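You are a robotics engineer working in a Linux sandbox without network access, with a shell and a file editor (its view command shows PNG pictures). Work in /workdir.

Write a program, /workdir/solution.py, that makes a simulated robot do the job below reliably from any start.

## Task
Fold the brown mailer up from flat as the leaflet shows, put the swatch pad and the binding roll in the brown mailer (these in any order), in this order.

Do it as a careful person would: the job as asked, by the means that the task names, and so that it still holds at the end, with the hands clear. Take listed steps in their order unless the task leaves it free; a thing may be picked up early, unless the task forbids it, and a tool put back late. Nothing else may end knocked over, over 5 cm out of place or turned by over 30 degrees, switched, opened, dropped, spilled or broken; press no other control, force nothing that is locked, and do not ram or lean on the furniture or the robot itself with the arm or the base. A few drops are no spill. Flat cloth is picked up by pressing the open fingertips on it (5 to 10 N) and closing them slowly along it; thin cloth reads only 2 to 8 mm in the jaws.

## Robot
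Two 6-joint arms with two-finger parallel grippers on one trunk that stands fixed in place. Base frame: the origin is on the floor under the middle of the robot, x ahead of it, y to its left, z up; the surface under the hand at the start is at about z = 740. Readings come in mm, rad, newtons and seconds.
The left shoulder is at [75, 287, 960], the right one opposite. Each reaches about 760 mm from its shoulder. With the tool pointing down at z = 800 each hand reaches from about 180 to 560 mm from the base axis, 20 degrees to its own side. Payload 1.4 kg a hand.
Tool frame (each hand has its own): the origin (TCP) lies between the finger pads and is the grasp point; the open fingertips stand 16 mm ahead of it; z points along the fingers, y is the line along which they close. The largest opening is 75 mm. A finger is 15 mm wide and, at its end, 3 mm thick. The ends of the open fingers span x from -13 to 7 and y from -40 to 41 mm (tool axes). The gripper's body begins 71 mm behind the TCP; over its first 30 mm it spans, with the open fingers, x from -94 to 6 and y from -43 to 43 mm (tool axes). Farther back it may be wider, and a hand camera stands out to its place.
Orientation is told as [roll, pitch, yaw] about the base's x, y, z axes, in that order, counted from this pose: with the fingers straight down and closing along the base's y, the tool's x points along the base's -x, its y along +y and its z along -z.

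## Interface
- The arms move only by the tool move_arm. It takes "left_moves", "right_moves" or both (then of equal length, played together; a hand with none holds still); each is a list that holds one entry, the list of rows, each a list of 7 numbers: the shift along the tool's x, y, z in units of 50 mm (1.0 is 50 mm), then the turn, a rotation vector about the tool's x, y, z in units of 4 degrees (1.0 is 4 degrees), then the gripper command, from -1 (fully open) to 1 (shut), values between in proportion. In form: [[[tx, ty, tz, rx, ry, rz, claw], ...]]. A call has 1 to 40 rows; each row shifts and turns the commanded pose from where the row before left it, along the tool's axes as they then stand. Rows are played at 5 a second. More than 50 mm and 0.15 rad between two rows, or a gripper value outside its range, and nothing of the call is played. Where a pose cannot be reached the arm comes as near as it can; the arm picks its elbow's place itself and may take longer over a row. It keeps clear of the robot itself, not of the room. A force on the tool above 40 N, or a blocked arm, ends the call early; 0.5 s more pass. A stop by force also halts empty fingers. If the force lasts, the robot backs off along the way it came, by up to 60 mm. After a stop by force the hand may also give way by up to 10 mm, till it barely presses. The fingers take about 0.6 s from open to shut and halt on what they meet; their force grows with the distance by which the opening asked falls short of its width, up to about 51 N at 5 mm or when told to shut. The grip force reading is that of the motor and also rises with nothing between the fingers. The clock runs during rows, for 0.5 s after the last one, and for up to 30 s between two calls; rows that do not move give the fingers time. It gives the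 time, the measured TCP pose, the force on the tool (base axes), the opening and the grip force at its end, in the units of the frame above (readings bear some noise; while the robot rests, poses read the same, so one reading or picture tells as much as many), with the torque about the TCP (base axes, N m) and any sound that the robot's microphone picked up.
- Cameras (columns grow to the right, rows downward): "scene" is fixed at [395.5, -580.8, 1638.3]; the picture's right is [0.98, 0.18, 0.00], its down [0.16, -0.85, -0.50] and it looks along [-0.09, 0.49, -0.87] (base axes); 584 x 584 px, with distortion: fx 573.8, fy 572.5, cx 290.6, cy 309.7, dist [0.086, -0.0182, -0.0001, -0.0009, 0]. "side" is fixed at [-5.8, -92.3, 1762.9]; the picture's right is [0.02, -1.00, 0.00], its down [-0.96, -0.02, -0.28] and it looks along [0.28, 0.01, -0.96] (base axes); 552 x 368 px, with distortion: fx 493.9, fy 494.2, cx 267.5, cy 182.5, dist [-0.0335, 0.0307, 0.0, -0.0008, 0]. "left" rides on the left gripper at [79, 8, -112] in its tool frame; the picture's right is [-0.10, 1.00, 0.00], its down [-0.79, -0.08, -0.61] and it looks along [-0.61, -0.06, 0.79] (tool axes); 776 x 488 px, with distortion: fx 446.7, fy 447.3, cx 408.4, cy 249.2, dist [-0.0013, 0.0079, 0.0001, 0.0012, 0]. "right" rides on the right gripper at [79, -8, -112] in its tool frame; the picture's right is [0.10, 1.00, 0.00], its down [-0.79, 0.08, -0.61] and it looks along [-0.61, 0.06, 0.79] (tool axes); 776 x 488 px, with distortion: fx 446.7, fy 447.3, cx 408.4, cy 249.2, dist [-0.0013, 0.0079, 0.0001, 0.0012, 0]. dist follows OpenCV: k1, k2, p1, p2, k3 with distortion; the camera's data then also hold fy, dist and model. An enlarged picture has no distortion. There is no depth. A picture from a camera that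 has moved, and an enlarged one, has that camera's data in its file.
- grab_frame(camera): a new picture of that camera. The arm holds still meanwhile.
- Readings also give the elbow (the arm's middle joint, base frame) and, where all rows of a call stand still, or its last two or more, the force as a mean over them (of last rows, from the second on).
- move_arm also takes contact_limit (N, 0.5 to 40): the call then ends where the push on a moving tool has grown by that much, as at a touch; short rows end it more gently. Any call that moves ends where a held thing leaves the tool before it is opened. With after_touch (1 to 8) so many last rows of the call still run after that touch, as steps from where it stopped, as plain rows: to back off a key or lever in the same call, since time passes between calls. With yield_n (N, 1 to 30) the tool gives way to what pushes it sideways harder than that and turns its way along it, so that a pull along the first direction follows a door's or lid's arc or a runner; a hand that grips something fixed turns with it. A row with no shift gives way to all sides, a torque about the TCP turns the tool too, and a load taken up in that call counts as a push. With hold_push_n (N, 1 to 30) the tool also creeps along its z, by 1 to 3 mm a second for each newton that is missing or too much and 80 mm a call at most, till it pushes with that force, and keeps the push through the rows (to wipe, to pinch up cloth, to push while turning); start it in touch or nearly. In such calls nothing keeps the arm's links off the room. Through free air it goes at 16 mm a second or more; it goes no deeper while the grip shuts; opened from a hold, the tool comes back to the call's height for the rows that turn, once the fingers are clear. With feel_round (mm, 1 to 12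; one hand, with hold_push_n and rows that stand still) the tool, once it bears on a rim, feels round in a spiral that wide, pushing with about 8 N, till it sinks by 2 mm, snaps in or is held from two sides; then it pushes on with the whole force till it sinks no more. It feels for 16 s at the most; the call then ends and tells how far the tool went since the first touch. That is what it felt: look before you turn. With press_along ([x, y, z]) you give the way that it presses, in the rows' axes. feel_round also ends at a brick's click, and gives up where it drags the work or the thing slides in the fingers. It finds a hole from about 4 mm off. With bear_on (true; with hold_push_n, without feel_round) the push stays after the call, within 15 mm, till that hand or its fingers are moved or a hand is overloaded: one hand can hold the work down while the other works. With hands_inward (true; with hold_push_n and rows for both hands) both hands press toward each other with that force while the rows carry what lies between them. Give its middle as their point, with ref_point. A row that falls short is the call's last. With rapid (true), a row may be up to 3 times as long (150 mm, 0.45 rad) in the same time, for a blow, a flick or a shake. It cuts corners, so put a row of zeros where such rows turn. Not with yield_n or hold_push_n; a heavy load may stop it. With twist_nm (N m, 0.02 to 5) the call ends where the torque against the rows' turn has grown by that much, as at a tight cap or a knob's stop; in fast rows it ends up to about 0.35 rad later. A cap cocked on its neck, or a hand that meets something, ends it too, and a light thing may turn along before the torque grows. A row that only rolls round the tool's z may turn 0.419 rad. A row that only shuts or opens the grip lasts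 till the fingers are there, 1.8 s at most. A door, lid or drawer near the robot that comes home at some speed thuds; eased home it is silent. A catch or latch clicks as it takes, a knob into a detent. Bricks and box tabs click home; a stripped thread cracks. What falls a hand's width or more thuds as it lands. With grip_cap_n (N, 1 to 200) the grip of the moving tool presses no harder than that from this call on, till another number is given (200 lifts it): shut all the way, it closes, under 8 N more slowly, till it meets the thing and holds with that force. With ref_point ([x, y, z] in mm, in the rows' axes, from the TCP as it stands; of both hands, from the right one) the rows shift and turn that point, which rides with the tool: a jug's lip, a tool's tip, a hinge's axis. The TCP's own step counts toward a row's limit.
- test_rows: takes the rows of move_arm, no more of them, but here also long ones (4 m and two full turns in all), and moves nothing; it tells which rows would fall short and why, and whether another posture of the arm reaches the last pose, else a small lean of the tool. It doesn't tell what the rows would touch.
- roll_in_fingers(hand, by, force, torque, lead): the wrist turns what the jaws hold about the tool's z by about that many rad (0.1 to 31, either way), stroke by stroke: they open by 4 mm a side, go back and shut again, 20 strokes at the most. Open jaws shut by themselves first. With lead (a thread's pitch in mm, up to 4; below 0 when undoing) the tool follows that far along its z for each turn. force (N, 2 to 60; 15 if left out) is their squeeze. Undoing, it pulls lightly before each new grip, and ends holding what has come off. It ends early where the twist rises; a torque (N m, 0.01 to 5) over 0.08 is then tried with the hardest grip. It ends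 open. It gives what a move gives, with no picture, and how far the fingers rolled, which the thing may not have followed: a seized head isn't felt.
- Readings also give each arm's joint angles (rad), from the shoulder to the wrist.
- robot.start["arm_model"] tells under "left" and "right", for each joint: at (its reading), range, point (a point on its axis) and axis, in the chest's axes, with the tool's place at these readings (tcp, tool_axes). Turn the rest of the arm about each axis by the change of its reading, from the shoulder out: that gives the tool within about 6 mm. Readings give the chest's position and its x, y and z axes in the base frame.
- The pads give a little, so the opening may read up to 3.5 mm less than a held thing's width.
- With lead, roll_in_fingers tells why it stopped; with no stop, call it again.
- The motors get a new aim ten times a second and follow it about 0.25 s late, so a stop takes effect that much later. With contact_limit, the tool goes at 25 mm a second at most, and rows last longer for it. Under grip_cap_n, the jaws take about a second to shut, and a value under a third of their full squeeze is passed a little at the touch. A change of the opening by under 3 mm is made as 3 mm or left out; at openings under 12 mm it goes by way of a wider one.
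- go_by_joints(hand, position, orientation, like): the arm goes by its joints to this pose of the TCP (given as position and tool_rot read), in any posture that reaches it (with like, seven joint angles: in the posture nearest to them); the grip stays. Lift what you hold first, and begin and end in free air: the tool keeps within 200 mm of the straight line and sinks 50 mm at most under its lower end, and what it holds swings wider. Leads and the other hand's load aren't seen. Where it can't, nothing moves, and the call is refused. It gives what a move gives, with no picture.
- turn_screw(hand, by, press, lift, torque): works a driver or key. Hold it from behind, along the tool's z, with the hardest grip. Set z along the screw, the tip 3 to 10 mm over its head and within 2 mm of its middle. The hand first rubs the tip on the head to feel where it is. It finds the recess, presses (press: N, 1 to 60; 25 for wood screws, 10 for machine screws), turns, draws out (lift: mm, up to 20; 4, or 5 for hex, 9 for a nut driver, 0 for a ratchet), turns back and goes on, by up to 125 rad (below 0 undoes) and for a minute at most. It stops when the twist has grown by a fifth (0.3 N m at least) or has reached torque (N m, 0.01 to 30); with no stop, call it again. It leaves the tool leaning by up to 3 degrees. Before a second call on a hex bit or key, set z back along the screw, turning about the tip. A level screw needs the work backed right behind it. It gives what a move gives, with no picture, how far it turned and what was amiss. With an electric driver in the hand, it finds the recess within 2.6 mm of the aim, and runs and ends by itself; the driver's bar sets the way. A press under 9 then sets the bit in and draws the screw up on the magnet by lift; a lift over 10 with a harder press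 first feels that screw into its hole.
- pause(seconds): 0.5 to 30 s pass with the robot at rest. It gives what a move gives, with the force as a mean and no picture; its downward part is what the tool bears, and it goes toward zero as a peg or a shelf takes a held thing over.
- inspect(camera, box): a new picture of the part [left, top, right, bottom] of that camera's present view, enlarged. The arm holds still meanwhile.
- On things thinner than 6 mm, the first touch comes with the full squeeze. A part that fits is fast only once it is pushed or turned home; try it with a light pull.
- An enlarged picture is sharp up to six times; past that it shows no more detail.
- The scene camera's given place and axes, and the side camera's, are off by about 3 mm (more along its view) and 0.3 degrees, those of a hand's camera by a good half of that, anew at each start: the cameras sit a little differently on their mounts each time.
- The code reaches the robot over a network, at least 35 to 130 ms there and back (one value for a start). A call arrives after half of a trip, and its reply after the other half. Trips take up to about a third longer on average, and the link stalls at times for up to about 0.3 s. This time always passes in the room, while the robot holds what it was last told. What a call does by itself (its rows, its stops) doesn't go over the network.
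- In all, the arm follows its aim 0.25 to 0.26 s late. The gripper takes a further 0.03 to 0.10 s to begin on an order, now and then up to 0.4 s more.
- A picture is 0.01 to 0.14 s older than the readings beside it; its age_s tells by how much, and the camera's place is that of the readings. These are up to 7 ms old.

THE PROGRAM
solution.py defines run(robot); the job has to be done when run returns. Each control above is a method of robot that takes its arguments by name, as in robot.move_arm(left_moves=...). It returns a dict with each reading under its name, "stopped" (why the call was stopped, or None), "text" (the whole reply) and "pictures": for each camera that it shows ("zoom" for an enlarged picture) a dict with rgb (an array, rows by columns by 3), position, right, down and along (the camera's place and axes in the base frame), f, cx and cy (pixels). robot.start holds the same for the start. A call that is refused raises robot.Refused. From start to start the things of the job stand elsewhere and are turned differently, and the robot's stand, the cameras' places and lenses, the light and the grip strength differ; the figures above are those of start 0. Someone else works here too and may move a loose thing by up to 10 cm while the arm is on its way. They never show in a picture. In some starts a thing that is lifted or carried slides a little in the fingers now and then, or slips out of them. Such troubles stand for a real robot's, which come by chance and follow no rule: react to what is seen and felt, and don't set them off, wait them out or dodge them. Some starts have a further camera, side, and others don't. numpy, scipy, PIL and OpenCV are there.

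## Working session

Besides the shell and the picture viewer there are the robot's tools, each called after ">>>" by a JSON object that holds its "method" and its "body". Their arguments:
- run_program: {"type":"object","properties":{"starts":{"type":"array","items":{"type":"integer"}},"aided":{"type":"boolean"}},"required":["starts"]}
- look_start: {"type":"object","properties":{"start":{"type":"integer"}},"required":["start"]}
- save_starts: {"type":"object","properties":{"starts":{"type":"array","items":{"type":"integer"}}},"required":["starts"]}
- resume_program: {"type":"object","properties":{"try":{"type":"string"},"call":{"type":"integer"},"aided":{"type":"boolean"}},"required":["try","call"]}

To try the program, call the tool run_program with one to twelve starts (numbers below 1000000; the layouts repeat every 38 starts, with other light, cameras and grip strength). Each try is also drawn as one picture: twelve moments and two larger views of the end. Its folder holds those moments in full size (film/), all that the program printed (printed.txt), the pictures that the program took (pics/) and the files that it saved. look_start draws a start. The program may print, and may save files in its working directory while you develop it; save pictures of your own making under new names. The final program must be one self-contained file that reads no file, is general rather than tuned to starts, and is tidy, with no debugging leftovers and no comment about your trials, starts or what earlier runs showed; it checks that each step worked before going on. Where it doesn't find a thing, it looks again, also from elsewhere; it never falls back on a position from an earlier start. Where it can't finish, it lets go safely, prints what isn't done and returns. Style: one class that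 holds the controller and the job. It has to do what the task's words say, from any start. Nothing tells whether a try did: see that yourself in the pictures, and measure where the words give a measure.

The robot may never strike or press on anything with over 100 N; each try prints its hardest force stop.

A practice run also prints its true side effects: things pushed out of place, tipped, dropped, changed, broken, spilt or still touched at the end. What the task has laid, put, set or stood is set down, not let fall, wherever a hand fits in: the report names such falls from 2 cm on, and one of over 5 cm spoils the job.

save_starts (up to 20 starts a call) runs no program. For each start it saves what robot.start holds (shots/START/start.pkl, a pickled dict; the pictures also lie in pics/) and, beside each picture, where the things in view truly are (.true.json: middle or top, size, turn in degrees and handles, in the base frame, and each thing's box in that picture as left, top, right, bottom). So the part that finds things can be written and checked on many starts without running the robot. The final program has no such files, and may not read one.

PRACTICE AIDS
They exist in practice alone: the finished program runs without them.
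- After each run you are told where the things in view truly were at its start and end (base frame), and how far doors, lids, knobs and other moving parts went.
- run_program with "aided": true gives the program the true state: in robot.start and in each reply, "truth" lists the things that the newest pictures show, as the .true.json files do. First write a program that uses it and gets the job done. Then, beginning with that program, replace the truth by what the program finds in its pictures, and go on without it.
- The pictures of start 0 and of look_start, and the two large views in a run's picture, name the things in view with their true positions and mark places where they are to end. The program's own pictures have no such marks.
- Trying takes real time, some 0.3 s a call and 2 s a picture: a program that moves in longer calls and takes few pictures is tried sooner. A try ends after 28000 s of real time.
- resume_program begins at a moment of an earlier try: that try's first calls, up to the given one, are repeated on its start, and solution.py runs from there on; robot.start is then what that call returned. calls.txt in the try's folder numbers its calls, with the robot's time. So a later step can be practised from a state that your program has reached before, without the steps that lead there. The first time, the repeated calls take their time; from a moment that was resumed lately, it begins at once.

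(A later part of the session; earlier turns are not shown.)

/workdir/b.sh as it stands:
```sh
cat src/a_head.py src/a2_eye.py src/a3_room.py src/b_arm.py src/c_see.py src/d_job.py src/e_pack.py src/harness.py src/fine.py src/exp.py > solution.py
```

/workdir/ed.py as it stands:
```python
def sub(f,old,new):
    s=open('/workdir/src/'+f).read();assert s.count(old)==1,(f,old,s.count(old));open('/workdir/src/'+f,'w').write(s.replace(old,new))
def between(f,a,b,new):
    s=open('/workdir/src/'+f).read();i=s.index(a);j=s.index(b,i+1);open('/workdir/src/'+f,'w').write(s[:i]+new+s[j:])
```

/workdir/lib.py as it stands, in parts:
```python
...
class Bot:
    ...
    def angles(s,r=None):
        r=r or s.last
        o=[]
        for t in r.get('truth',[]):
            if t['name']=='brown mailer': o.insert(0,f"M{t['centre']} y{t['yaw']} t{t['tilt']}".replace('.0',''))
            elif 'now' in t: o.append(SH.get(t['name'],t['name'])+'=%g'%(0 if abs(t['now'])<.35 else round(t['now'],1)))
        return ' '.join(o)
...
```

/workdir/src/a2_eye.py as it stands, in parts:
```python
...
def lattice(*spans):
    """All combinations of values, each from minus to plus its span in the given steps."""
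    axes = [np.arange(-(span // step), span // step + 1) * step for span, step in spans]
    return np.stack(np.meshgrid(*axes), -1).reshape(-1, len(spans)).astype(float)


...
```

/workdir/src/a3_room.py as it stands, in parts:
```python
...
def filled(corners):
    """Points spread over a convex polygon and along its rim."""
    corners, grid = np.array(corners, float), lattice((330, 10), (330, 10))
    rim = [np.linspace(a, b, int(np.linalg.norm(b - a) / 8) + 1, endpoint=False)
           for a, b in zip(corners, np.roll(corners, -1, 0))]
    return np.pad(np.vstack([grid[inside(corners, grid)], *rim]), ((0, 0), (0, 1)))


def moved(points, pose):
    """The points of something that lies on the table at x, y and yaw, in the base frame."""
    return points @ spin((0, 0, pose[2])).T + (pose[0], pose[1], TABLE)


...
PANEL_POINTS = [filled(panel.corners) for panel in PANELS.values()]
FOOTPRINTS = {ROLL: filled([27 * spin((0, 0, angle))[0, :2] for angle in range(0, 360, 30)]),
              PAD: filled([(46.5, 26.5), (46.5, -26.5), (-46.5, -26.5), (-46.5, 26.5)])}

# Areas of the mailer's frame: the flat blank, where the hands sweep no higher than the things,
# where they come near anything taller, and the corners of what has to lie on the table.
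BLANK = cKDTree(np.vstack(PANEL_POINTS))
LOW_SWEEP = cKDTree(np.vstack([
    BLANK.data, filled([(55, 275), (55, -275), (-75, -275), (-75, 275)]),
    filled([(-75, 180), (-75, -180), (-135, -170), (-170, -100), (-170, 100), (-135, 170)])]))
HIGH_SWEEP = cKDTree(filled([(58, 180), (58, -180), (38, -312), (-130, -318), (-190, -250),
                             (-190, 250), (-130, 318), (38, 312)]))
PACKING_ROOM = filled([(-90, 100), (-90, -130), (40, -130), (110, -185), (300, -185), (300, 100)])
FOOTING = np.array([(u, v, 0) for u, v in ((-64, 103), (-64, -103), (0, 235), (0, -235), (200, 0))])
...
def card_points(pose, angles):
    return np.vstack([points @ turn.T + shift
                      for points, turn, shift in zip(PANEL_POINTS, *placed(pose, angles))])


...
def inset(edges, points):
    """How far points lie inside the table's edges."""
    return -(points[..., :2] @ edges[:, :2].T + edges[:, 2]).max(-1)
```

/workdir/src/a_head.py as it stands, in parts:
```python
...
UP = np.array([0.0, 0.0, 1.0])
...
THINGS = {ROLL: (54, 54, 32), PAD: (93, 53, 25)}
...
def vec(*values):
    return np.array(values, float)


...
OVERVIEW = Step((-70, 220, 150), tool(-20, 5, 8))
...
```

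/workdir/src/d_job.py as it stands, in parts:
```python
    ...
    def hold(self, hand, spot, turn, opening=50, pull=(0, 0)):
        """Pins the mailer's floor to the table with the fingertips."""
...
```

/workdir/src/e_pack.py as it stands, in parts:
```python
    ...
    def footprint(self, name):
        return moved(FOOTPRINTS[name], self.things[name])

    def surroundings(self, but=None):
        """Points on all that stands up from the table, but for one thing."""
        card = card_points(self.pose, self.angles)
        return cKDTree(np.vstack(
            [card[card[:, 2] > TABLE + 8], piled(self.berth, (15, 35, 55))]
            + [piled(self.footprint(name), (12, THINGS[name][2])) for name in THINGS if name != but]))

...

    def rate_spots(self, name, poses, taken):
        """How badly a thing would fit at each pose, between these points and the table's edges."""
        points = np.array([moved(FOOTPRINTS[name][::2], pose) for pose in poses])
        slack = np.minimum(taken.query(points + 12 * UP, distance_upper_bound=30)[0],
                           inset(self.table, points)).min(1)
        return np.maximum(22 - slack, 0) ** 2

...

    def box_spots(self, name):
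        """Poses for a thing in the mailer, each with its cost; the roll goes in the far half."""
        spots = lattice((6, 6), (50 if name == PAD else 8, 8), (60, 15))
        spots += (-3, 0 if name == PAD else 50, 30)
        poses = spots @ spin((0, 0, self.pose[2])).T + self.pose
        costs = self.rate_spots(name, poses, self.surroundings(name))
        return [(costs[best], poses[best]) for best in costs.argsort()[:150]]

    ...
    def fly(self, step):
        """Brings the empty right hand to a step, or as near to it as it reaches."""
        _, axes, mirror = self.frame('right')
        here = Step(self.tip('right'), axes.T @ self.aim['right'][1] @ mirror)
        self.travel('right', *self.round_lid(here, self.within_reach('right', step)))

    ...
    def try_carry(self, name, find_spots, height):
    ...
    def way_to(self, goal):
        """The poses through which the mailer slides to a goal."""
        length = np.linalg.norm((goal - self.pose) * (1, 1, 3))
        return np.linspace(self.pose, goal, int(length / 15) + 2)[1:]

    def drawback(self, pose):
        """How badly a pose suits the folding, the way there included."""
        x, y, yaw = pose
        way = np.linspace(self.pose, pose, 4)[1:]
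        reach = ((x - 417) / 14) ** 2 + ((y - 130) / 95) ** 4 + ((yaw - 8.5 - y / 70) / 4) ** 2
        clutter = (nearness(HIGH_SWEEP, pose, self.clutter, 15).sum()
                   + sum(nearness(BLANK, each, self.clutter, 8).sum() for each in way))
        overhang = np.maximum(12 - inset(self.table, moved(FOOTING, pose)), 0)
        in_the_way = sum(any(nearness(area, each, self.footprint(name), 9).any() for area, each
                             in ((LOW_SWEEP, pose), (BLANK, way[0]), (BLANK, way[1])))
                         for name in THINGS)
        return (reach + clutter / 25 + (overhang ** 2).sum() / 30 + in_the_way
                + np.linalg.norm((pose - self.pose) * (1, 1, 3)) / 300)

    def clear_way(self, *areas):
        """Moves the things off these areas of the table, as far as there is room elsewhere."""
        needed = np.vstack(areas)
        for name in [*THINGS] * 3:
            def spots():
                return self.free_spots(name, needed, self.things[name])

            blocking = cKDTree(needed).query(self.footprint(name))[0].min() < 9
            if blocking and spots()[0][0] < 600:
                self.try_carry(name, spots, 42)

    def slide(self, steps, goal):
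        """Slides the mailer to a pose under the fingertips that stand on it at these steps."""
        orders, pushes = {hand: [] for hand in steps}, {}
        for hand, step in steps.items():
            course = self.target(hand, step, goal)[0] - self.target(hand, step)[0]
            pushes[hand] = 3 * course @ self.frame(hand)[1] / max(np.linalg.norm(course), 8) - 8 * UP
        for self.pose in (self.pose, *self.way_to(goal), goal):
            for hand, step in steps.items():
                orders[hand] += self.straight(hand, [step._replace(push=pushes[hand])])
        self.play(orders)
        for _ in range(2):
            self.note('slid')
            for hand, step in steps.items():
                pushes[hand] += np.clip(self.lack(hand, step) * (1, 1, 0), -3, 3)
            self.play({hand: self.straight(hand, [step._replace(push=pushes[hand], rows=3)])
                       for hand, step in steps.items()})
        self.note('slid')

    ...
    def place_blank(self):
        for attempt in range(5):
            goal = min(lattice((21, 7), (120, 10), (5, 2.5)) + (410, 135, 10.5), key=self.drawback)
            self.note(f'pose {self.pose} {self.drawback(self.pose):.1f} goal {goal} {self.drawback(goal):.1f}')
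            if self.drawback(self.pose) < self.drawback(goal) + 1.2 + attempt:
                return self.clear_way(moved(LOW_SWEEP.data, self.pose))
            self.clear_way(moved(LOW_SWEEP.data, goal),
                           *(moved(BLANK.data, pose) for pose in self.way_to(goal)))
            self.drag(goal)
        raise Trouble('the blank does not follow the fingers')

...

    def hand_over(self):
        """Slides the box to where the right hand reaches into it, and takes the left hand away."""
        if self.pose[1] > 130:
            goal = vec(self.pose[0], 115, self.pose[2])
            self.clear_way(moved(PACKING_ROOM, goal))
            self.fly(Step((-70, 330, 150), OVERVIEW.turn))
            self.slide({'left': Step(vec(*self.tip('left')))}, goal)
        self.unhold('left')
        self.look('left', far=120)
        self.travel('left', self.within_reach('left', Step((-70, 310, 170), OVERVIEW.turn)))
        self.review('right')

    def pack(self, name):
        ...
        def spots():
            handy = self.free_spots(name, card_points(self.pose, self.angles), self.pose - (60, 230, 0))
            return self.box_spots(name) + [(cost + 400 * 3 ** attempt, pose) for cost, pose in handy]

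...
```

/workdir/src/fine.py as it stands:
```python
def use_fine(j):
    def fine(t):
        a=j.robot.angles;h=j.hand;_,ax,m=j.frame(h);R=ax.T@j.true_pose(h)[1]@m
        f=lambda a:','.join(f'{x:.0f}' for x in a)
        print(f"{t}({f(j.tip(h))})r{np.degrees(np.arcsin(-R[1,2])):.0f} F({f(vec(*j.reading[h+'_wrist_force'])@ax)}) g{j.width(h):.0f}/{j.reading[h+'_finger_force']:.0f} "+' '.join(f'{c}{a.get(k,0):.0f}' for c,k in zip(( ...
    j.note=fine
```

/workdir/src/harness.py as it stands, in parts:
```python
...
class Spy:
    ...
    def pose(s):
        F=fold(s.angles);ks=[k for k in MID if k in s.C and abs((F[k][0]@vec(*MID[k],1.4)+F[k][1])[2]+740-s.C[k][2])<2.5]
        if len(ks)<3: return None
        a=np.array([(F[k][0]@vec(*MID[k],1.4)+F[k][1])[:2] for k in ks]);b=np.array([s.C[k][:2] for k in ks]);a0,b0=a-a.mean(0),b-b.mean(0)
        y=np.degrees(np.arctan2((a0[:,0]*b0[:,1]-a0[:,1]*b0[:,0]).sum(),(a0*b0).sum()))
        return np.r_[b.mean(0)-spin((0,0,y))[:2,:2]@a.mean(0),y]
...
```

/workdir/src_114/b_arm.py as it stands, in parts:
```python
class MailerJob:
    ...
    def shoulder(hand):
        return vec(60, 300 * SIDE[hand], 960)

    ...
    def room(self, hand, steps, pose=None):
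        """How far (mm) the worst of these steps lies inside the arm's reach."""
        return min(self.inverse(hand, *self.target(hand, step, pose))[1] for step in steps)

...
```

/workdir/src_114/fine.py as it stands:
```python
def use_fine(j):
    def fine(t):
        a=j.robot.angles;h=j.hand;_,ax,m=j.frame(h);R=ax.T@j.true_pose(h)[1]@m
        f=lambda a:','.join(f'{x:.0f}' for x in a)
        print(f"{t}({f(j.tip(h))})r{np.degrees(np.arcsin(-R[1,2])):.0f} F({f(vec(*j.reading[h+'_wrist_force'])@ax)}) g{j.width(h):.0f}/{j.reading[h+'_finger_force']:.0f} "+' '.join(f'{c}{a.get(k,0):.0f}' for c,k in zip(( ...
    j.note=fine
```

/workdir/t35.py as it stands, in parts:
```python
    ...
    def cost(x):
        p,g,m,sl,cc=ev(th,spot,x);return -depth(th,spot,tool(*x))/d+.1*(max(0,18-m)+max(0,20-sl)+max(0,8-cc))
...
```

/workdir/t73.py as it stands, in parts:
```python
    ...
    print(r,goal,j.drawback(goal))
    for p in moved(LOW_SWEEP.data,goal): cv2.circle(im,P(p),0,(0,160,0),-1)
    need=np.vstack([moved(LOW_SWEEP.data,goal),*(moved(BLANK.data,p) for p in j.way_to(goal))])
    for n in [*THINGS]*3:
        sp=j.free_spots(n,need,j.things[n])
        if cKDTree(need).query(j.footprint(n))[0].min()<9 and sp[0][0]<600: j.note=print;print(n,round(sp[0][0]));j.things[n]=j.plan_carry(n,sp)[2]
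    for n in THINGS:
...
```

View /workdir/v/a.png

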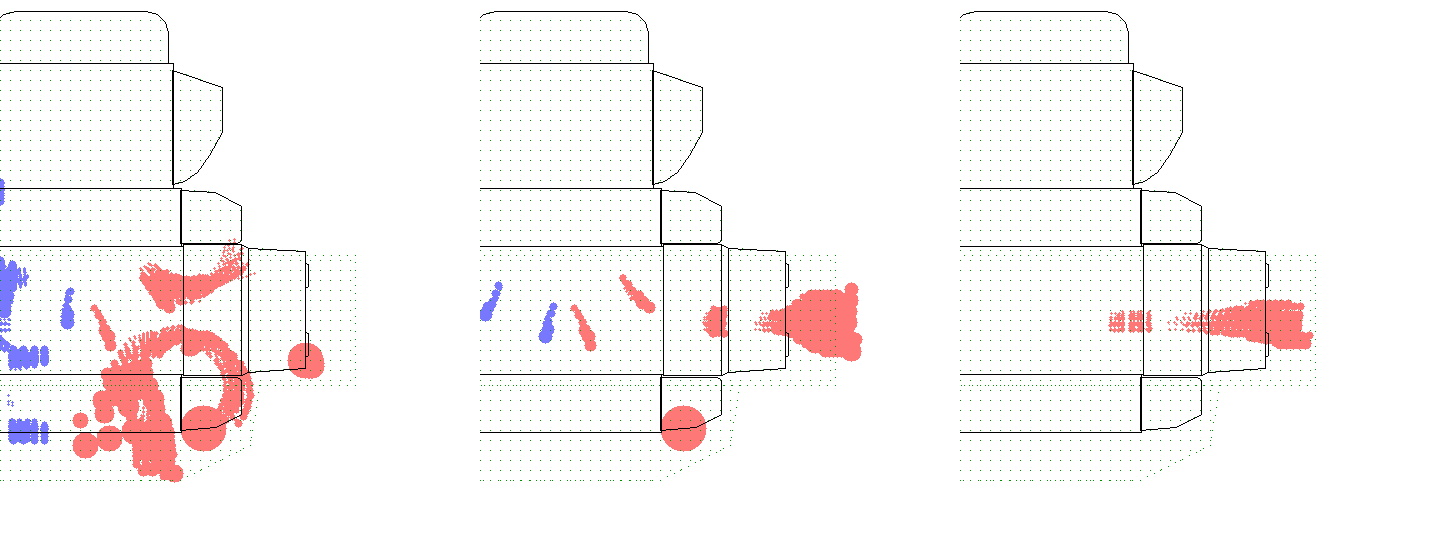

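```bash
cd /workdir; cat > e.py <<'EOF'
from ed import *
between('a3_room.py',"# Areas of the mailer's frame","HIGH_SWEEP =",'''# Areas of the mailer's frame: the flat blank, where the hands sweep no higher than the things
# before and while the right side is raised, where they come near anything taller, where the
# finished box goes, and the corners of what has to lie on the table.
BLANK = cKDTree(np.vstack(PANEL_POINTS))
LOW_SWEEP = cKDTree(np.vstack([BLANK.data, filled([(-30, 100), (-30, -240), (-66, -240), (-135, -165),
                                                   (-170, -100), (-170, 100)])]))
SIDE_SWEEP = cKDTree(filled([(66, -100), (62, -230), (25, -290), (-50, -290), (-66, -230),
                             (-66, -100)]))
''')
between('e_pack.py',"    def rate_spots","    def box_spots",'''    def rate_spots(self, name, poses, taken, margin=22):
        """How badly a thing would fit at each pose, between these points and the table's edges."""
        points = np.array([moved(FOOTPRINTS[name][::2], pose) for pose in poses])
        slack = np.minimum(taken.query(points + 12 * UP, distance_upper_bound=margin)[0],
                           inset(self.table, points)).min(1)
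        return np.maximum(margin - slack, 0) ** 2

    def free_spots(self, name, wish, needed, *wanted):
        """The poses near a wished place at which a thing is out of the way, each with its cost."""
        poses = lattice((220, 10), (220, 10), (90, 30)) + (*wish[:2], 30)
        poses = poses[(poses[:, 0] > 215) & (poses[:, 2] < 120)
                      & (np.linalg.norm(poses[:, :2] - self.shoulder('right')[:2], axis=1) < 540)]
        costs = (np.linalg.norm(poses[:, :2] - wish[:2], axis=1) / 3
                 + 2.5 * self.rate_spots(name, poses, self.surroundings(name)))
        for weight, area in zip((4, 0.4), (needed, *wanted)):
            costs += weight * self.rate_spots(name, poses, cKDTree(area + 12 * UP), 16)
        return [(costs[best], poses[best]) for best in costs.argsort()[:250]]

''')
sub('e_pack.py',"in ((LOW_SWEEP, pose), (BLANK, way[0]), (BLANK, way[1])))","in zip((BLANK, BLANK, LOW_SWEEP, SIDE_SWEEP), (*way, pose)))")
between('e_pack.py',"    def clear_way","    def slide",'''    def clear_way(self, needed, *wanted):
        """Moves the things off a needed area, and off a wanted one too if there is room."""
        for name in [*THINGS] * 3:
            def spots():
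                return self.free_spots(name, self.things[name], needed, *wanted)

            blocking = cKDTree(needed).query(self.footprint(name))[0].min() < 8
            if blocking and spots()[0][0] < 700:
                self.try_carry(name, spots, 42)

''')
sub('e_pack.py',"""                return self.clear_way(moved(LOW_SWEEP.data, self.pose))
            self.clear_way(moved(LOW_SWEEP.data, goal),
                           *(moved(BLANK.data, pose) for pose in self.way_to(goal)))
""","""                return self.clear_way(moved(LOW_SWEEP.data, self.pose),
                                      moved(SIDE_SWEEP.data, self.pose))
            way = [moved(BLANK.data, pose) for pose in self.way_to(goal)]
            self.clear_way(np.vstack([*way, moved(LOW_SWEEP.data, goal)]),
                           moved(SIDE_SWEEP.data, goal))
""")
sub('e_pack.py',"        self.clear_way(moved(LOW_SWEEP.data, self.pose))\n        self.fly(OVERVIEW)","        self.clear_way(moved(SIDE_SWEEP.data, self.pose))\n        self.fly(OVERVIEW)")
sub('e_pack.py',"self.free_spots(name, card_points(self.pose, self.angles), self.pose - (60, 230, 0))","self.free_spots(name, self.pose - (60, 230, 0), card_points(self.pose, self.angles))")
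EOF
python3 e.py; sh b.sh; sed -i 's/sp=j.free_spots(n,need,j.things\[n\])/t0=time.time();sp=j.free_spots(n,j.things[n],need,moved(SIDE_SWEEP.data,goal))/; s/print(n,round(sp\[0\]\[0\]))/print(n,round(sp[0][0]),round(time.time()-t0,1))/; s/.min()<9 and sp\[0\]\[0\]<600/.min()<8 and sp[0][0]<700/; s/for p in moved(LOW_SWEEP.data,goal): cv2/for p in moved(np.vstack([LOW_SWEEP.data,SIDE_SWEEP.data]),goal): cv2/' t73.py;  python3 t73.py 114_20 114_11 114_0 114_31 104_7 104_0; cat t72.py
```

```text
[[0.23, 0.39], [0.8, 0.77], [0.74, 0.08]]
114_20 [417.  205.   10.5] 1.6033928591122213
binding roll 23 1.9
plan 23 [0, (-15, 0, 21), array([366. , -72.1,  30. ])]
[[0.74, 0.28], [0.92, 0.59], [0.71, 0.8]]
114_11 [410.  215.   10.5] 2.805329406758919
swatch pad 131 1.7
plan 264 [12, (0, 0, 21), array([460. , -64.2,   0. ])]
[[0.68, 0.09], [0.42, 0.87], [0.65, 0.55]]
114_0 [389.  125.    5.5] 9.686394993917132
[[0.1, 0.92], [0.27, 0.78], [0.77, 0.23]]
114_31 [417.   85.   10.5] 0.4829635662972226
[[0.54, 0.53], [0.95, 0.72], [0.78, 0.74]]
104_7 [417. 225.  13.] 2.4193289170403447
swatch pad 83 1.8
plan 116 [12, (-180, 0, 21), array([382. , -59.5, -30. ])]
[[0.67, 0.08], [0.4, 0.89], [0.66, 0.53]]
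104_0 [389.  125.    5.5] 9.699714360108453
"""offline planner test on true geometry"""
import sys,time;A=sys.argv;sys.argv=['x']
exec(open('dry.py').read().split("if __name__")[0])
L=pickle.load(open('layouts.pkl','rb'))
class Plan(Dry):
    find_things=MailerJob.find_things;clear_way=MailerJob.clear_way
    def glance(s,names,centre,far): return None,dict.fromkeys(names,.9)
    def note(s,t):
        if t[:4] in('plan','TROU') or t[:4]=='pose' and not any(o[:4]=='pose' for o in s.out): s.out.append(t)
    def width(s,h): return 53 if s.opening[h]==0 else s.opening[h]
    def carry(s,name,*a):
        p=s.things[name];s.out.append(f'{name[-4:-3]}{p.round()}');super().carry(name,*a)
def setup(k,rng=None):
    d=L[k];j=Plan(30,d['M']);j.out=[];j.things={ROLL:vec(*d['roll'][:2],0),PAD:vec(*d['pad'][:2],d['pad'][2]%180)};t=d['tray']
    j.table=ConvexHull([(t[0]-189,-600),(t[0]-189,t[1]+765),(t[0]+411,t[1]+765),(t[0]+411,-600)]).equations
    c=cells(np.arange(60,860,5.),np.arange(-560,640,5.),TABLE);x,y=c[...,0]-t[0],c[...,1]-t[1]
    m=((abs(x)<122)&(abs(y)<112))|((abs(abs(x)-60)<12)&(abs(y)<135))|((x>205)&(x<400)&(y<335)&(y>-100));c=c[m|(x>411)]
    j.clutter=c[cKDTree(moved(BLANK.data,j.pose)).query(c)[0]>15]
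    for h in HANDS: j.travel(h,j.within_reach(h,Step((20,170,190),tool(-75,0,10))))
    j.rec=[];return j
if __name__=='__main__':
  for k in eval(A[1]):
    if L[k]['tray'] is None: continue
    j=setup(k);t0=time.time();S=j.stages()
    try:
        j.place_blank();t1=time.time()-t0
        j.angles={'front':88,'back':88,**{f'{h} {p}':90 for h in HANDS for p in('front ear','back ear','outer','top','inner')}}
        j.hold('left',(8,36),(-20,0,36));S[12]();S[13]();S[14]()
    except Trouble as e: j.out.append(f'EXC {e}')
    o=' | '.join(j.out);o=re.sub(r'np.float64\((-?\d+)[.\d]*\)',r'\1',o).replace('array','').replace('.,',',').replace('. ',' ').replace('.]',']');o=re.sub(' +',' ',o).replace('[ ','[').replace(', ',',')
    print(k,f'{t1:.0f}+{time.time()-t0:.0f}s',o,'CHECK','; '.join(f'{a} {b} {c} {v[0]:.0f}{v[1]}' for (a,b,c),v in check(j,L[k]['tray'],lim=dict(ik=5,slab=3,hands=10,card=5,board=5,tray=5,wall=20)).items()),flush=True)
```

View /workdir/v/a.png

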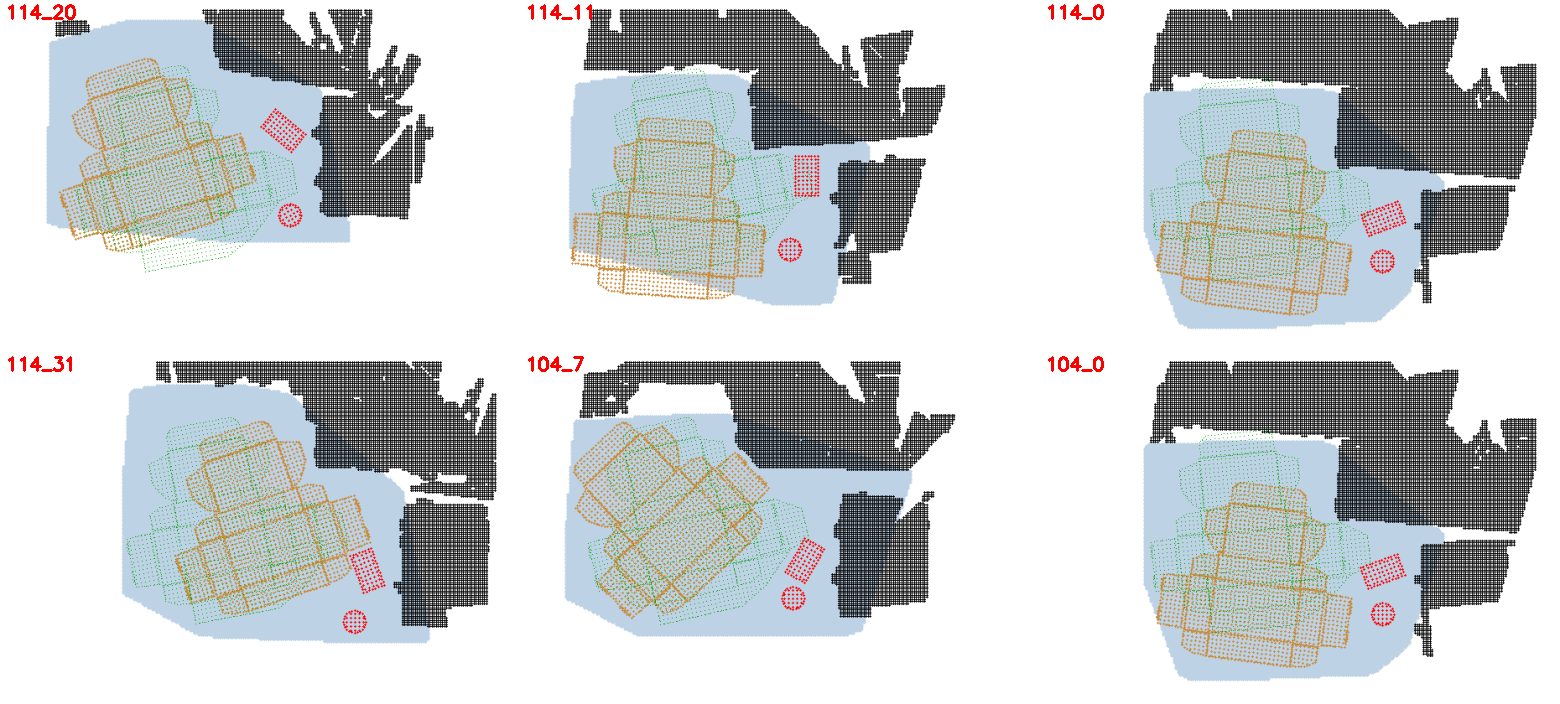

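```bash
cd /workdir; python3 - <<'EOF'
s=open('t72.py').read()
s=s.replace("    j.clutter=c[cKDTree(moved(BLANK.data,j.pose)).query(c)[0]>15]","    j.clutter=c[cKDTree(moved(BLANK.data,j.pose)).query(c)[0]>15];j.berth=j.clutter")
s=s.replace("        j.hold('left',(8,36),(-20,0,36));S[12]()","        A_=dict(j.angles);j.angles.update({'right outer':0,'right top':0,'right inner':0});j.hold('left',(8,36),(-20,0,36));j.out.append('SIDE');j.clear_way(moved(SIDE_SWEEP.data,j.pose));j.angles=A_;j.out.append('PACK');S[12]()")
open('t72.py','w').write(s)
EOF
(timeout 400 python3 t72.py "[11,7,26]" > o1.txt 2>&1 &  timeout 400 python3 t72.py "[20,21,0]" > o2.txt 2>&1; wait); sleep 5; cat o1.txt o2.txt | cut -c1-900
```

```text
11 24+43s pose [285 270 -3] 109.4 goal [410 235 10] 3.6 | [414 10 32] | plan 126 [12,(0,0,21),([464,-50,0])] | SIDE | [464 -50 0] | plan 77 [12,(0,0,21),([304,60,-30])] | PACK | [304 60 -30] | plan 33 [0,(0,0,21),([274,80,90])] | r[278 -19 0] | plan 81 [29,(60,0,21),([393,155,70])] | [274 80 90] | plan 89 [21,(0,0,21),([413,83,10])] CHECK 
7 25+41s pose [434 243 45] 231.9 goal [417 235 13] 3.0 | [412 -35 139] | plan 107 [12,(-180,0,21),([392,-55,-30])] | SIDE | [392 -55 -30] | plan 67 [21,(0,0,21),([322,55,-30])] | PACK | [322 55 -30] | plan 30 [0,(0,0,21),([272,75,90])] | r[292 -22 0] | plan 70 [36,(60,0,21),([405,155,43])] | [272 75 90] | plan 89 [21,(0,0,21),([421,83,13])] CHECK 
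26 24+32s pose [389 250 -12] 49.5 goal [417 205 10] 1.7 | [423 -47 168] | plan 29 [0,(-180,0,21),([353,-97,30])] | SIDE | PACK | r[305 -24 0] | plan 75 [29,(-45,0,21),([400,155,70])] | [353 -97 30] | plan 89 [21,(0,0,21),([420,83,10])] CHECK 
20 21+32s pose [426 260 20] 7.7 goal [417 235 13] 2.7 | r[428 -23 0] | plan 19 [0,(-30,0,21),([388,-63,90])] | SIDE | PACK | [574 -34 54] | plan 262 [29,(0,-12,21),([484,-64,0])] | r[388 -63 0] | plan 95 [29,(-45,0,21),([399,154,73])] | [484 -64 0] | plan 244 [36,(0,0,13),([427,84,13])] CHECK set_down<carry r tray 4[2,-307,9]M; carry<carry r tray 0[30,-191,7]M
21 13+34s pose [375 282 25] 25.3 goal [417 245 10] 3.5 | SIDE | r[444 -37 0] | plan 24 [0,(105,0,21),([374,-47,60])] | PACK | r[374 -47 0] | plan 15 [0,(30,0,21),([334,-67,90])] | [553 -21 82] | plan 185 [29,(0,-12,21),([453,-61,0])] | r[334 -67 0] | plan 70 [36,(-45,0,21),([406,156,40])] | [453 -61 0] | plan 114 [29,(0,0,21),([426,84,10])] CHECK carry<carry r tray 1[7,-180,7]M
0 34+47s pose [264 113 -7] 138.7 goal [396 105 8] 4.8 | [365 -191 107] | plan 79 [0,(0,0,21),([365,-191,0])] | SIDE | [365 -191 0] | plan 35 [0,(0,0,21),([305,-111,-60])] | PACK | r[259 -192 0] | plan 84 [29,(75,0,21),([386,154,83])] | [305 -111 -60] | plan 74 [21,(0,0,21),([397,73,8])] CHECK 
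```

```bash
cd /workdir; cat > e.py <<'EOF'
from ed import *
sub('e_pack.py',"        self.clear_way(moved(SIDE_SWEEP.data, self.pose))\n        self.fly(OVERVIEW)","        self.clear_way(moved(SIDE_SWEEP.data, self.pose), moved(PACKING_ROOM, self.packing_pose()))\n        self.fly(OVERVIEW)")
sub('e_pack.py',"""    def hand_over(self):
        \"\"\"Slides the box to where the right hand reaches into it, and takes the left hand away.\"\"\"
        if self.pose[1] > 130:
            goal = vec(self.pose[0], 115, self.pose[2])
""","""    def packing_pose(self):
        return vec(self.pose[0], min(self.pose[1], 115), self.pose[2])

    def hand_over(self):
        \"\"\"Slides the box to where the right hand reaches into it, and takes the left hand away.\"\"\"
        goal = self.packing_pose()
        if self.pose[1] > goal[1] + 15:
""")
EOF
python3 e.py; sh b.sh; python3 -c "import solution"; rm -f runs/113_*/states.pkl
```

```text
(no output)
```

>>> {"method": "run_program", "body": {"starts": [0,11,20,31], "aided": true}}

```text
start 0: the program ran to its end; ended at 231 s after 121 calls; force stops 4, the hardest at 44 N; side effects: none; picture: runs/115_start0/film.png
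truly, at the start (base frame, mm): brown mailer middle [264.0, 113.0, 741.0], turned -97.0 degrees; swatch pad middle [365.0, -191.0, 752.0], turned 107.0 degrees; brown mailer inside top [268.0, 113.0, 743.0], turned -97.0 degrees; binding roll middle [259.0, -192.0, 756.0], turned -101.0 degrees; brown mailer front wall middle [171.0, 124.0, 741.0], turned to 0.0 degrees (shut 90.0, open 0.0); brown mailer right outer wall middle [248.0, -18.0, 741.0], turned to 0.0 degrees (shut 90.0, open 0.0); brown mailer back wall middle [356.0, 102.0, 741.0], turned to -0.0 degrees (shut 90.0, open 0.0); tray middle [289.0, -385.0, 767.0], turned -90.0 degrees; brown mailer right front ear middle [157.0, -4.0, 741.0], turned to -0.0 degrees (shut 90.0, open 0.0); brown mailer right wall top middle [244.0, -51.0, 741.0], turned to 0.0 degrees (shut 90.0, open 0.0); brown mailer right back ear middle [340.0, -25.0, 741.0], turned to 0.0 degrees (shut 90.0, open 0.0); brown mailer right inner wall middle [240.0, -82.0, 741.0], turned to 0.0 degrees (shut 90.0, open 0.0); brown mailer left outer wall middle [279.0, 245.0, 741.0], turned to 0.0 degrees (shut 90.0, open 0.0); brown mailer left front ear middle [188.0, 252.0, 741.0], turned to -0.0 degrees (shut 90.0, open 0.0); brown mailer left back ear middle [370.0, 230.0, 741.0], turned to 0.0 degrees (shut 90.0, open 0.0); brown mailer lid middle [447.0, 91.0, 741.0], turned to -0.0 degrees (shut 90.0, open 0.0)
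truly, at the end (base frame, mm): brown mailer middle [373.0, 137.0, 742.0], turned -85.0 degrees; swatch pad middle [365.0, -191.0, 752.0], turned 107.0 degrees; brown mailer inside top [377.0, 137.0, 743.0], turned -85.0 degrees; binding roll middle [259.0, -192.0, 756.0], turned -101.0 degrees; brown mailer left inner wall middle [355.0, 333.0, 742.0], turned to 0.0 degrees (shut 90.0, open 0.0); brown mailer right inner wall middle [391.0, -59.0, 742.0], turned to -0.1 degrees (shut 90.0, open 0.0); brown mailer left wall top middle [358.0, 301.0, 742.0], turned to 0.1 degrees (shut 90.0, open 0.0); brown mailer left front ear middle [270.0, 257.0, 742.0], turned to 0.3 degrees (shut 90.0, open 0.0); brown mailer right wall top middle [388.0, -27.0, 742.0], turned to -0.2 degrees (shut 90.0, open 0.0); brown mailer left outer wall middle [361.0, 269.0, 742.0], turned to 0.4 degrees (shut 90.0, open 0.0); brown mailer right front ear middle [293.0, 1.0, 742.0], turned to 0.2 degrees (shut 90.0, open 0.0); brown mailer right outer wall middle [385.0, 5.0, 742.0], turned to 0.2 degrees (shut 90.0, open 0.0); brown mailer right back ear middle [476.0, 18.0, 742.0], turned to 0.2 degrees (shut 90.0, open 0.0); brown mailer left back ear middle [453.0, 273.0, 742.0], turned to 0.2 degrees (shut 90.0, open 0.0); brown mailer front wall middle [281.0, 129.0, 742.0], turned to 0.1 degrees (shut 90.0, open 0.0); brown mailer right lid wing middle [569.0, 41.0, 742.0], turned to 0.2 degrees (shut 90.0, open 0.0)
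truly, parts that move: brown mailer front wall turns from 90 (shut) to 0 (open) degrees: 0 at the start, 0 to 0.8 on the way, 0.1 at the end; brown mailer right outer wall turns from 90 (shut) to 0 (open) degrees: 0 at the start, 0 to 0.4 on the way, 0.2 at the end; brown mailer back wall turns from 90 (shut) to 0 (open) degrees: -0 at the start, -0 to -0 on the way, -0 at the end; brown mailer right front ear turns from 90 (shut) to 0 (open) degrees: -0 at the start, -0 to 0.3 on the way, 0.2 at the end; brown mailer right wall top turns from 90 (shut) to 0 (open) degrees: 0 at the start, -0.2 to 0.4 on the way, -0.2 at the end; brown mailer right back ear turns from 90 (shut) to 0 (open) degrees: 0 at the start, 0 to 0.3 on the way, 0.2 at the end; brown mailer right inner wall turns from 90 (shut) to 0 (open) degrees: 0 at the start, -0.1 to 0 on the way, -0.1 at the end; brown mailer left outer wall turns from 90 (shut) to 0 (open) degrees: 0 at the start, 0 to 1 on the way, 0.4 at the end

start 11: the program ran to its end; ended at 742 s after 323 calls; force stops 1, the hardest at 40 N; side effects: mailer is still touched; picture: runs/115_start11/film.png
truly, at the start (base frame, mm): brown mailer middle [285.0, 270.0, 741.0], turned -93.0 degrees; swatch pad middle [414.0, 10.0, 752.0], turned 32.0 degrees; brown mailer inside top [289.0, 269.0, 743.0], turned -93.0 degrees; binding roll middle [278.0, -19.0, 756.0], turned -172.0 degrees; tray middle [339.0, -235.0, 767.0], turned -90.0 degrees; brown mailer left wall top middle [294.0, 434.0, 741.0], turned to 0.0 degrees (shut 90.0, open 0.0); brown mailer left outer wall middle [292.0, 402.0, 741.0], turned to 0.0 degrees (shut 90.0, open 0.0); brown mailer left inner wall middle [296.0, 466.0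, 741.0], turned to 0.0 degrees (shut 90.0, open 0.0); brown mailer left back ear middle [383.0, 393.0, 741.0], turned to 0.0 degrees (shut 90.0, open 0.0); green tag middle [505.0, -420.0, 780.0], turned -90.0 degrees; brown mailer left front ear middle [200.0, 403.0, 741.0], turned to -0.0 degrees (shut 90.0, open 0.0); brown mailer left lid wing middle [477.0, 372.0, 741.0], turned to 0.0 degrees (shut 90.0, open 0.0); brown mailer back wall middle [378.0, 264.0, 741.0], turned to -0.0 degrees (shut 90.0, open 0.0); cloth middle [330.0, -579.0, 741.0], its own corners [[195.0, -392.0, 741.0], [196.0, -752.0, 742.0], [456.0, -761.0, 741.0], [455.0, -401.0, 741.0]], 100% lying open; red tag middle [565.0, -420.0, 780.0], turned -90.0 degrees; brown mailer front wall middle [192.0, 275.0, 741.0], turned to 0.0 degrees (shut 90.0, open 0.0)
truly, at the end (base frame, mm): brown mailer middle [461.0, 232.0, 741.0], turned -79.0 degrees; swatch pad middle [459.0, -70.0, 752.0], turned 0.0 degrees; brown mailer inside top [465.0, 233.0, 743.0], turned -79.0 degrees; binding roll middle [278.0, -19.0, 756.0], turned -172.0 degrees; brown mailer front wall middle [373.0, 215.0, 754.0], turned to 24.8 degrees (shut 90.0, open 0.0); brown mailer left front ear middle [350.0, 342.0, 753.0], turned to 0.0 degrees (shut 90.0, open 0.0); brown mailer left outer wall middle [437.0, 362.0, 741.0], turned to 0.0 degrees (shut 90.0, open 0.0); brown mailer back wall middle [529.0, 245.0, 770.0], turned to 81.0 degrees (shut 90.0, open 0.0); brown mailer left wall top middle [431.0, 394.0, 742.0], turned to 0.4 degrees (shut 90.0, open 0.0); brown mailer left back ear middle [516.0, 371.0, 767.0], turned to -22.8 degrees (shut 90.0, open 0.0); brown mailer right front ear middle [397.0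, 89.0, 753.0], turned to 0.1 degrees (shut 90.0, open 0.0); brown mailer lid middle [542.0, 247.0, 861.0], turned to 0.2 degrees (shut 90.0, open 0.0); brown mailer right outer wall middle [486.0, 102.0, 742.0], turned to 0.0 degrees (shut 90.0, open 0.0); brown mailer left inner wall middle [425.0, 425.0, 742.0], turned to -0.0 degrees (shut 90.0, open 0.0); brown mailer left lid wing middle [521.0, 359.0, 862.0], turned to 1.2 degrees (shut 90.0, open 0.0); brown mailer right back ear middle [562.0, 123.0, 767.0], turned to -22.8 degrees (shut 90.0, open 0.0)
truly, parts that move: brown mailer left wall top turns from 90 (shut) to 0 (open) degrees: 0 at the start, 0 to 0.9 on the way, 0.4 at the end; brown mailer left outer wall turns from 90 (shut) to 0 (open) degrees: 0 at the start, 0 to 0.5 on the way, 0 at the end; brown mailer left inner wall turns from 90 (shut) to 0 (open) degrees: 0 at the start, 0 to 0 on the way, -0 at the end; brown mailer left back ear turns from 90 (shut) to 0 (open) degrees: 0 at the start, -43.7 to 1.9 on the way, -22.8 at the end; brown mailer left front ear turns from 90 (shut) to 0 (open) degrees: -0 at the start, -0 to 0.1 on the way, 0 at the end; brown mailer left lid wing turns from 90 (shut) to 0 (open) degrees: 0 at the start, -1.1 to 4.1 on the way, 1.2 at the end; brown mailer back wall turns from 90 (shut) to 0 (open) degrees: -0 at the start, -0 to 150.5 on the way, 81 at the end; brown mailer front wall turns from 90 (shut) to 0 (open) degrees: 0 at the start, 0 to 49.8 on the way, 24.8 at the end

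start 20: the program ran to its end; ended at 288 s after 152 calls; force stops 4, the hardest at 42 N; side effects: none; picture: runs/115_start20/film.png
truly, at the start (base frame, mm): brown mailer middle [426.0, 260.0, 741.0], turned -70.0 degrees; swatch pad middle [574.0, -34.0, 752.0], turned 54.0 degrees; brown mailer inside top [430.0, 261.0, 743.0], turned -70.0 degrees; binding roll middle [428.0, -23.0, 756.0], turned -144.0 degrees; brown mailer front wall middle [339.0, 228.0, 741.0], turned to 0.0 degrees (shut 90.0, open 0.0); brown mailer left front ear middle [296.0, 349.0, 741.0], turned to -0.0 degrees (shut 90.0, open 0.0); brown mailer left outer wall middle [381.0, 384.0, 741.0], turned to 0.0 degrees (shut 90.0, open 0.0); brown mailer right front ear middle [383.0, 108.0, 741.0], turned to -0.0 degrees (shut 90.0, open 0.0); cloth middle [480.0, -579.0, 741.0], its own corners [[345.0, -392.0, 741.0], [346.0, -752.0, 742.0], [606.0, -761.0, 741.0], [606.0, -401.0, 741.0]], 100% lying open; brown mailer left wall top middle [370.0, 415.0, 741.0], turned to 0.0 degrees (shut 90.0, open 0.0); brown mailer right outer wall middle [471.0, 135.0, 741.0], turned to 0.0 degrees (shut 90.0, open 0.0); brown mailer left inner wall middle [359.0, 445.0, 741.0], turned to 0.0 degrees (shut 90.0, open 0.0); tray middle [489.0, -235.0, 767.0], turned -90.0 degrees; brown mailer back wall middle [514.0, 291.0, 741.0], turned to -0.0 degrees (shut 90.0, open 0.0); brown mailer right wall top middle [482.0, 105.0, 741.0], turned to 0.0 degrees (shut 90.0, open 0.0); brown mailer left back ear middle [469.0, 412.0, 741.0], turned to 0.0 degrees (shut 90.0, open 0.0)
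truly, at the end (base frame, mm): brown mailer middle [399.0, 217.0, 742.0], turned -79.0 degrees; swatch pad middle [574.0, -34.0, 752.0], turned 54.0 degrees; brown mailer inside top [403.0, 218.0, 743.0], turned -79.0 degrees; binding roll middle [371.0, -68.0, 756.0], turned -100.0 degrees; brown mailer left inner wall middle [361.0, 410.0, 742.0], turned to -0.0 degrees (shut 90.0, open 0.0); brown mailer right inner wall middle [437.0, 24.0, 742.0], turned to -0.1 degrees (shut 90.0, open 0.0); brown mailer left wall top middle [367.0, 379.0, 742.0], turned to 0.3 degrees (shut 90.0, open 0.0); brown mailer left front ear middle [284.0, 326.0, 742.0], turned to 1.3 degrees (shut 90.0, open 0.0); brown mailer right wall top middle [431.0, 56.0, 742.0], turned to -0.0 degrees (shut 90.0, open 0.0); brown mailer left outer wall middle [373.0, 347.0, 742.0], turned to 0.4 degrees (shut 90.0, open 0.0); brown mailer right front ear middle [334.0, 74.0, 742.0], turned to 0.4 degrees (shut 90.0, open 0.0); brown mailer right outer wall middle [424.0, 87.0, 742.0], turned to -0.1 degrees (shut 90.0, open 0.0); brown mailer right back ear middle [514.0, 109.0, 742.0], turned to 0.4 degrees (shut 90.0, open 0.0); brown mailer left back ear middle [464.0, 361.0, 742.0], turned to 0.4 degrees (shut 90.0, open 0.0); brown mailer front wall middle [308.0, 199.0, 742.0], turned to -0.6 degrees (shut 90.0, open 0.0); tray middle [489.0, -235.0, 767.0], turned -90.0 degrees
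truly, parts that move: brown mailer front wall turns from 90 (shut) to 0 (open) degrees: 0 at the start, -0.9 to 0.3 on the way, -0.6 at the end; brown mailer left front ear turns from 90 (shut) to 0 (open) degrees: -0 at the start, -0 to 1.4 on the way, 1.3 at the end; brown mailer left outer wall turns from 90 (shut) to 0 (open) degrees: 0 at the start, 0 to 0.8 on the way, 0.4 at the end; brown mailer right front ear turns from 90 (shut) to 0 (open) degrees: -0 at the start, -0 to 0.5 on the way, 0.4 at the end; brown mailer left wall top turns from 90 (shut) to 0 (open) degrees: 0 at the start, 0 to 0.4 on the way, 0.3 at the end; brown mailer right outer wall turns from 90 (shut) to 0 (open) degrees: 0 at the start, -0.1 to 0.5 on the way, -0.1 at the end; brown mailer left inner wall turns from 90 (shut) to 0 (open) degrees: 0 at the start, 0 to 0 on the way, -0 at the end; brown mailer back wall turns from 90 (shut) to 0 (open) degrees: -0 at the start, -0 to 0.2 on the way, 0.1 at the end

start 31: the program ran to its end; ended at 914 s after 391 calls; force stops 1, the hardest at 40 N; side effects: mailer is still touched; picture: runs/115_start31/film.png
truly, at the start (base frame, mm): brown mailer middle [422.0, -22.0, 741.0], turned -70.0 degrees; swatch pad middle [375.0, -246.0, 752.0], turned -159.0 degrees; brown mailer inside top [426.0, -21.0, 743.0], turned -70.0 degrees; binding roll middle [254.0, -223.0, 756.0], turned 75.0 degrees; brown mailer right front ear middle [380.0, -175.0, 741.0], turned to -0.0 degrees (shut 90.0, open 0.0); brown mailer right wall top middle [479.0, -177.0, 741.0], turned to 0.0 degrees (shut 90.0, open 0.0); brown mailer right outer wall middle [468.0, -147.0, 741.0], turned to 0.0 degrees (shut 90.0,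 open 0.0); brown mailer right inner wall middle [490.0, -207.0, 741.0], turned to 0.0 degrees (shut 90.0, open 0.0); brown mailer front wall middle [335.0, -54.0, 741.0], turned to 0.0 degrees (shut 90.0, open 0.0); tray middle [389.0, -435.0, 767.0], turned -90.0 degrees; brown mailer right back ear middle [553.0, -111.0, 741.0], turned to 0.0 degrees (shut 90.0, open 0.0); brown mailer left inner wall middle [355.0, 162.0, 741.0], turned to 0.0 degrees (shut 90.0, open 0.0); door lever middle [714.0, 511.0, 1021.0], turned to -0.0 degrees (shut 0.0, open 40.0); brown mailer left wall top middle [365.0, 132.0, 741.0], turned to 0.0 degrees (shut 90.0, open 0.0); brown mailer left front ear middle [292.0, 67.0, 741.0], turned to -0.0 degrees (shut 90.0, open 0.0); brown mailer back wall middle [510.0, 10.0, 741.0], turned to -0.0 degrees (shut 90.0, open 0.0)
truly, at the end (base frame, mm): brown mailer middle [435.0, 74.0, 741.0], turned -74.0 degrees; swatch pad middle [375.0, -246.0, 752.0], turned -159.0 degrees; brown mailer inside top [438.0, 75.0, 743.0], turned -74.0 degrees; binding roll middle [254.0, -223.0, 756.0], turned 75.0 degrees; brown mailer right back ear middle [500.0, -13.0, 773.0], turned to 86.2 degrees (shut 90.0, open 0.0); brown mailer back wall middle [500.0, 93.0, 770.0], turned to 82.4 degrees (shut 90.0, open 0.0); brown mailer right front ear middle [419.0, -35.0, 776.0], turned to 88.1 degrees (shut 90.0, open 0.0); brown mailer right outer wall middle [471.0, -53.0, 742.0], turned to 0.1 degrees (shut 90.0, open 0.0); brown mailer front wall middle [365.0, 54.0, 769.0], turned to 73.5 degrees (shut 90.0, open 0.0); brown mailer right wall top middle [480.0, -84.0, 742.0], turned to -0.0 degrees (shut 90.0, open 0.0); brown mailer lid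 middle [512.0, 96.0, 861.0], turned to -0.5 degrees (shut 90.0, open 0.0); brown mailer right lid wing middle [543.0, -13.0, 862.0], turned to 0.1 degrees (shut 90.0, open 0.0); brown mailer left back ear middle [445.0, 183.0, 773.0], turned to 85.7 degrees (shut 90.0, open 0.0); brown mailer right inner wall middle [488.0, -115.0, 742.0], turned to -0.1 degrees (shut 90.0, open 0.0); brown mailer left front ear middle [364.0, 160.0, 776.0], turned to 87.1 degrees (shut 90.0, open 0.0); brown mailer left outer wall middle [398.0, 202.0, 741.0], turned to 0.0 degrees (shut 90.0, open 0.0)
truly, parts that move: brown mailer right front ear turns from 90 (shut) to 0 (open) degrees: -0 at the start, -0 to 148 on the way, 88.1 at the end; brown mailer right wall top turns from 90 (shut) to 0 (open) degrees: 0 at the start, 0 to 0.3 on the way, -0 at the end; brown mailer right outer wall turns from 90 (shut) to 0 (open) degrees: 0 at the start, 0 to 0.4 on the way, 0.1 at the end; brown mailer right inner wall turns from 90 (shut) to 0 (open) degrees: 0 at the start, -0.1 to 0 on the way, -0.1 at the end; brown mailer front wall turns from 90 (shut) to 0 (open) degrees: 0 at the start, 0 to 123.7 on the way, 73.5 at the end; brown mailer right back ear turns from 90 (shut) to 0 (open) degrees: 0 at the start, -32.7 to 145 on the way, 86.2 at the end; brown mailer left inner wall turns from 90 (shut) to 0 (open) degrees: 0 at the start, -0.1 to 0 on the way, -0.1 at the end; door lever turns from 0 (shut) to 40 (open) degrees: -0 at the start, -0 to -0 on the way, -0 at the end
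```

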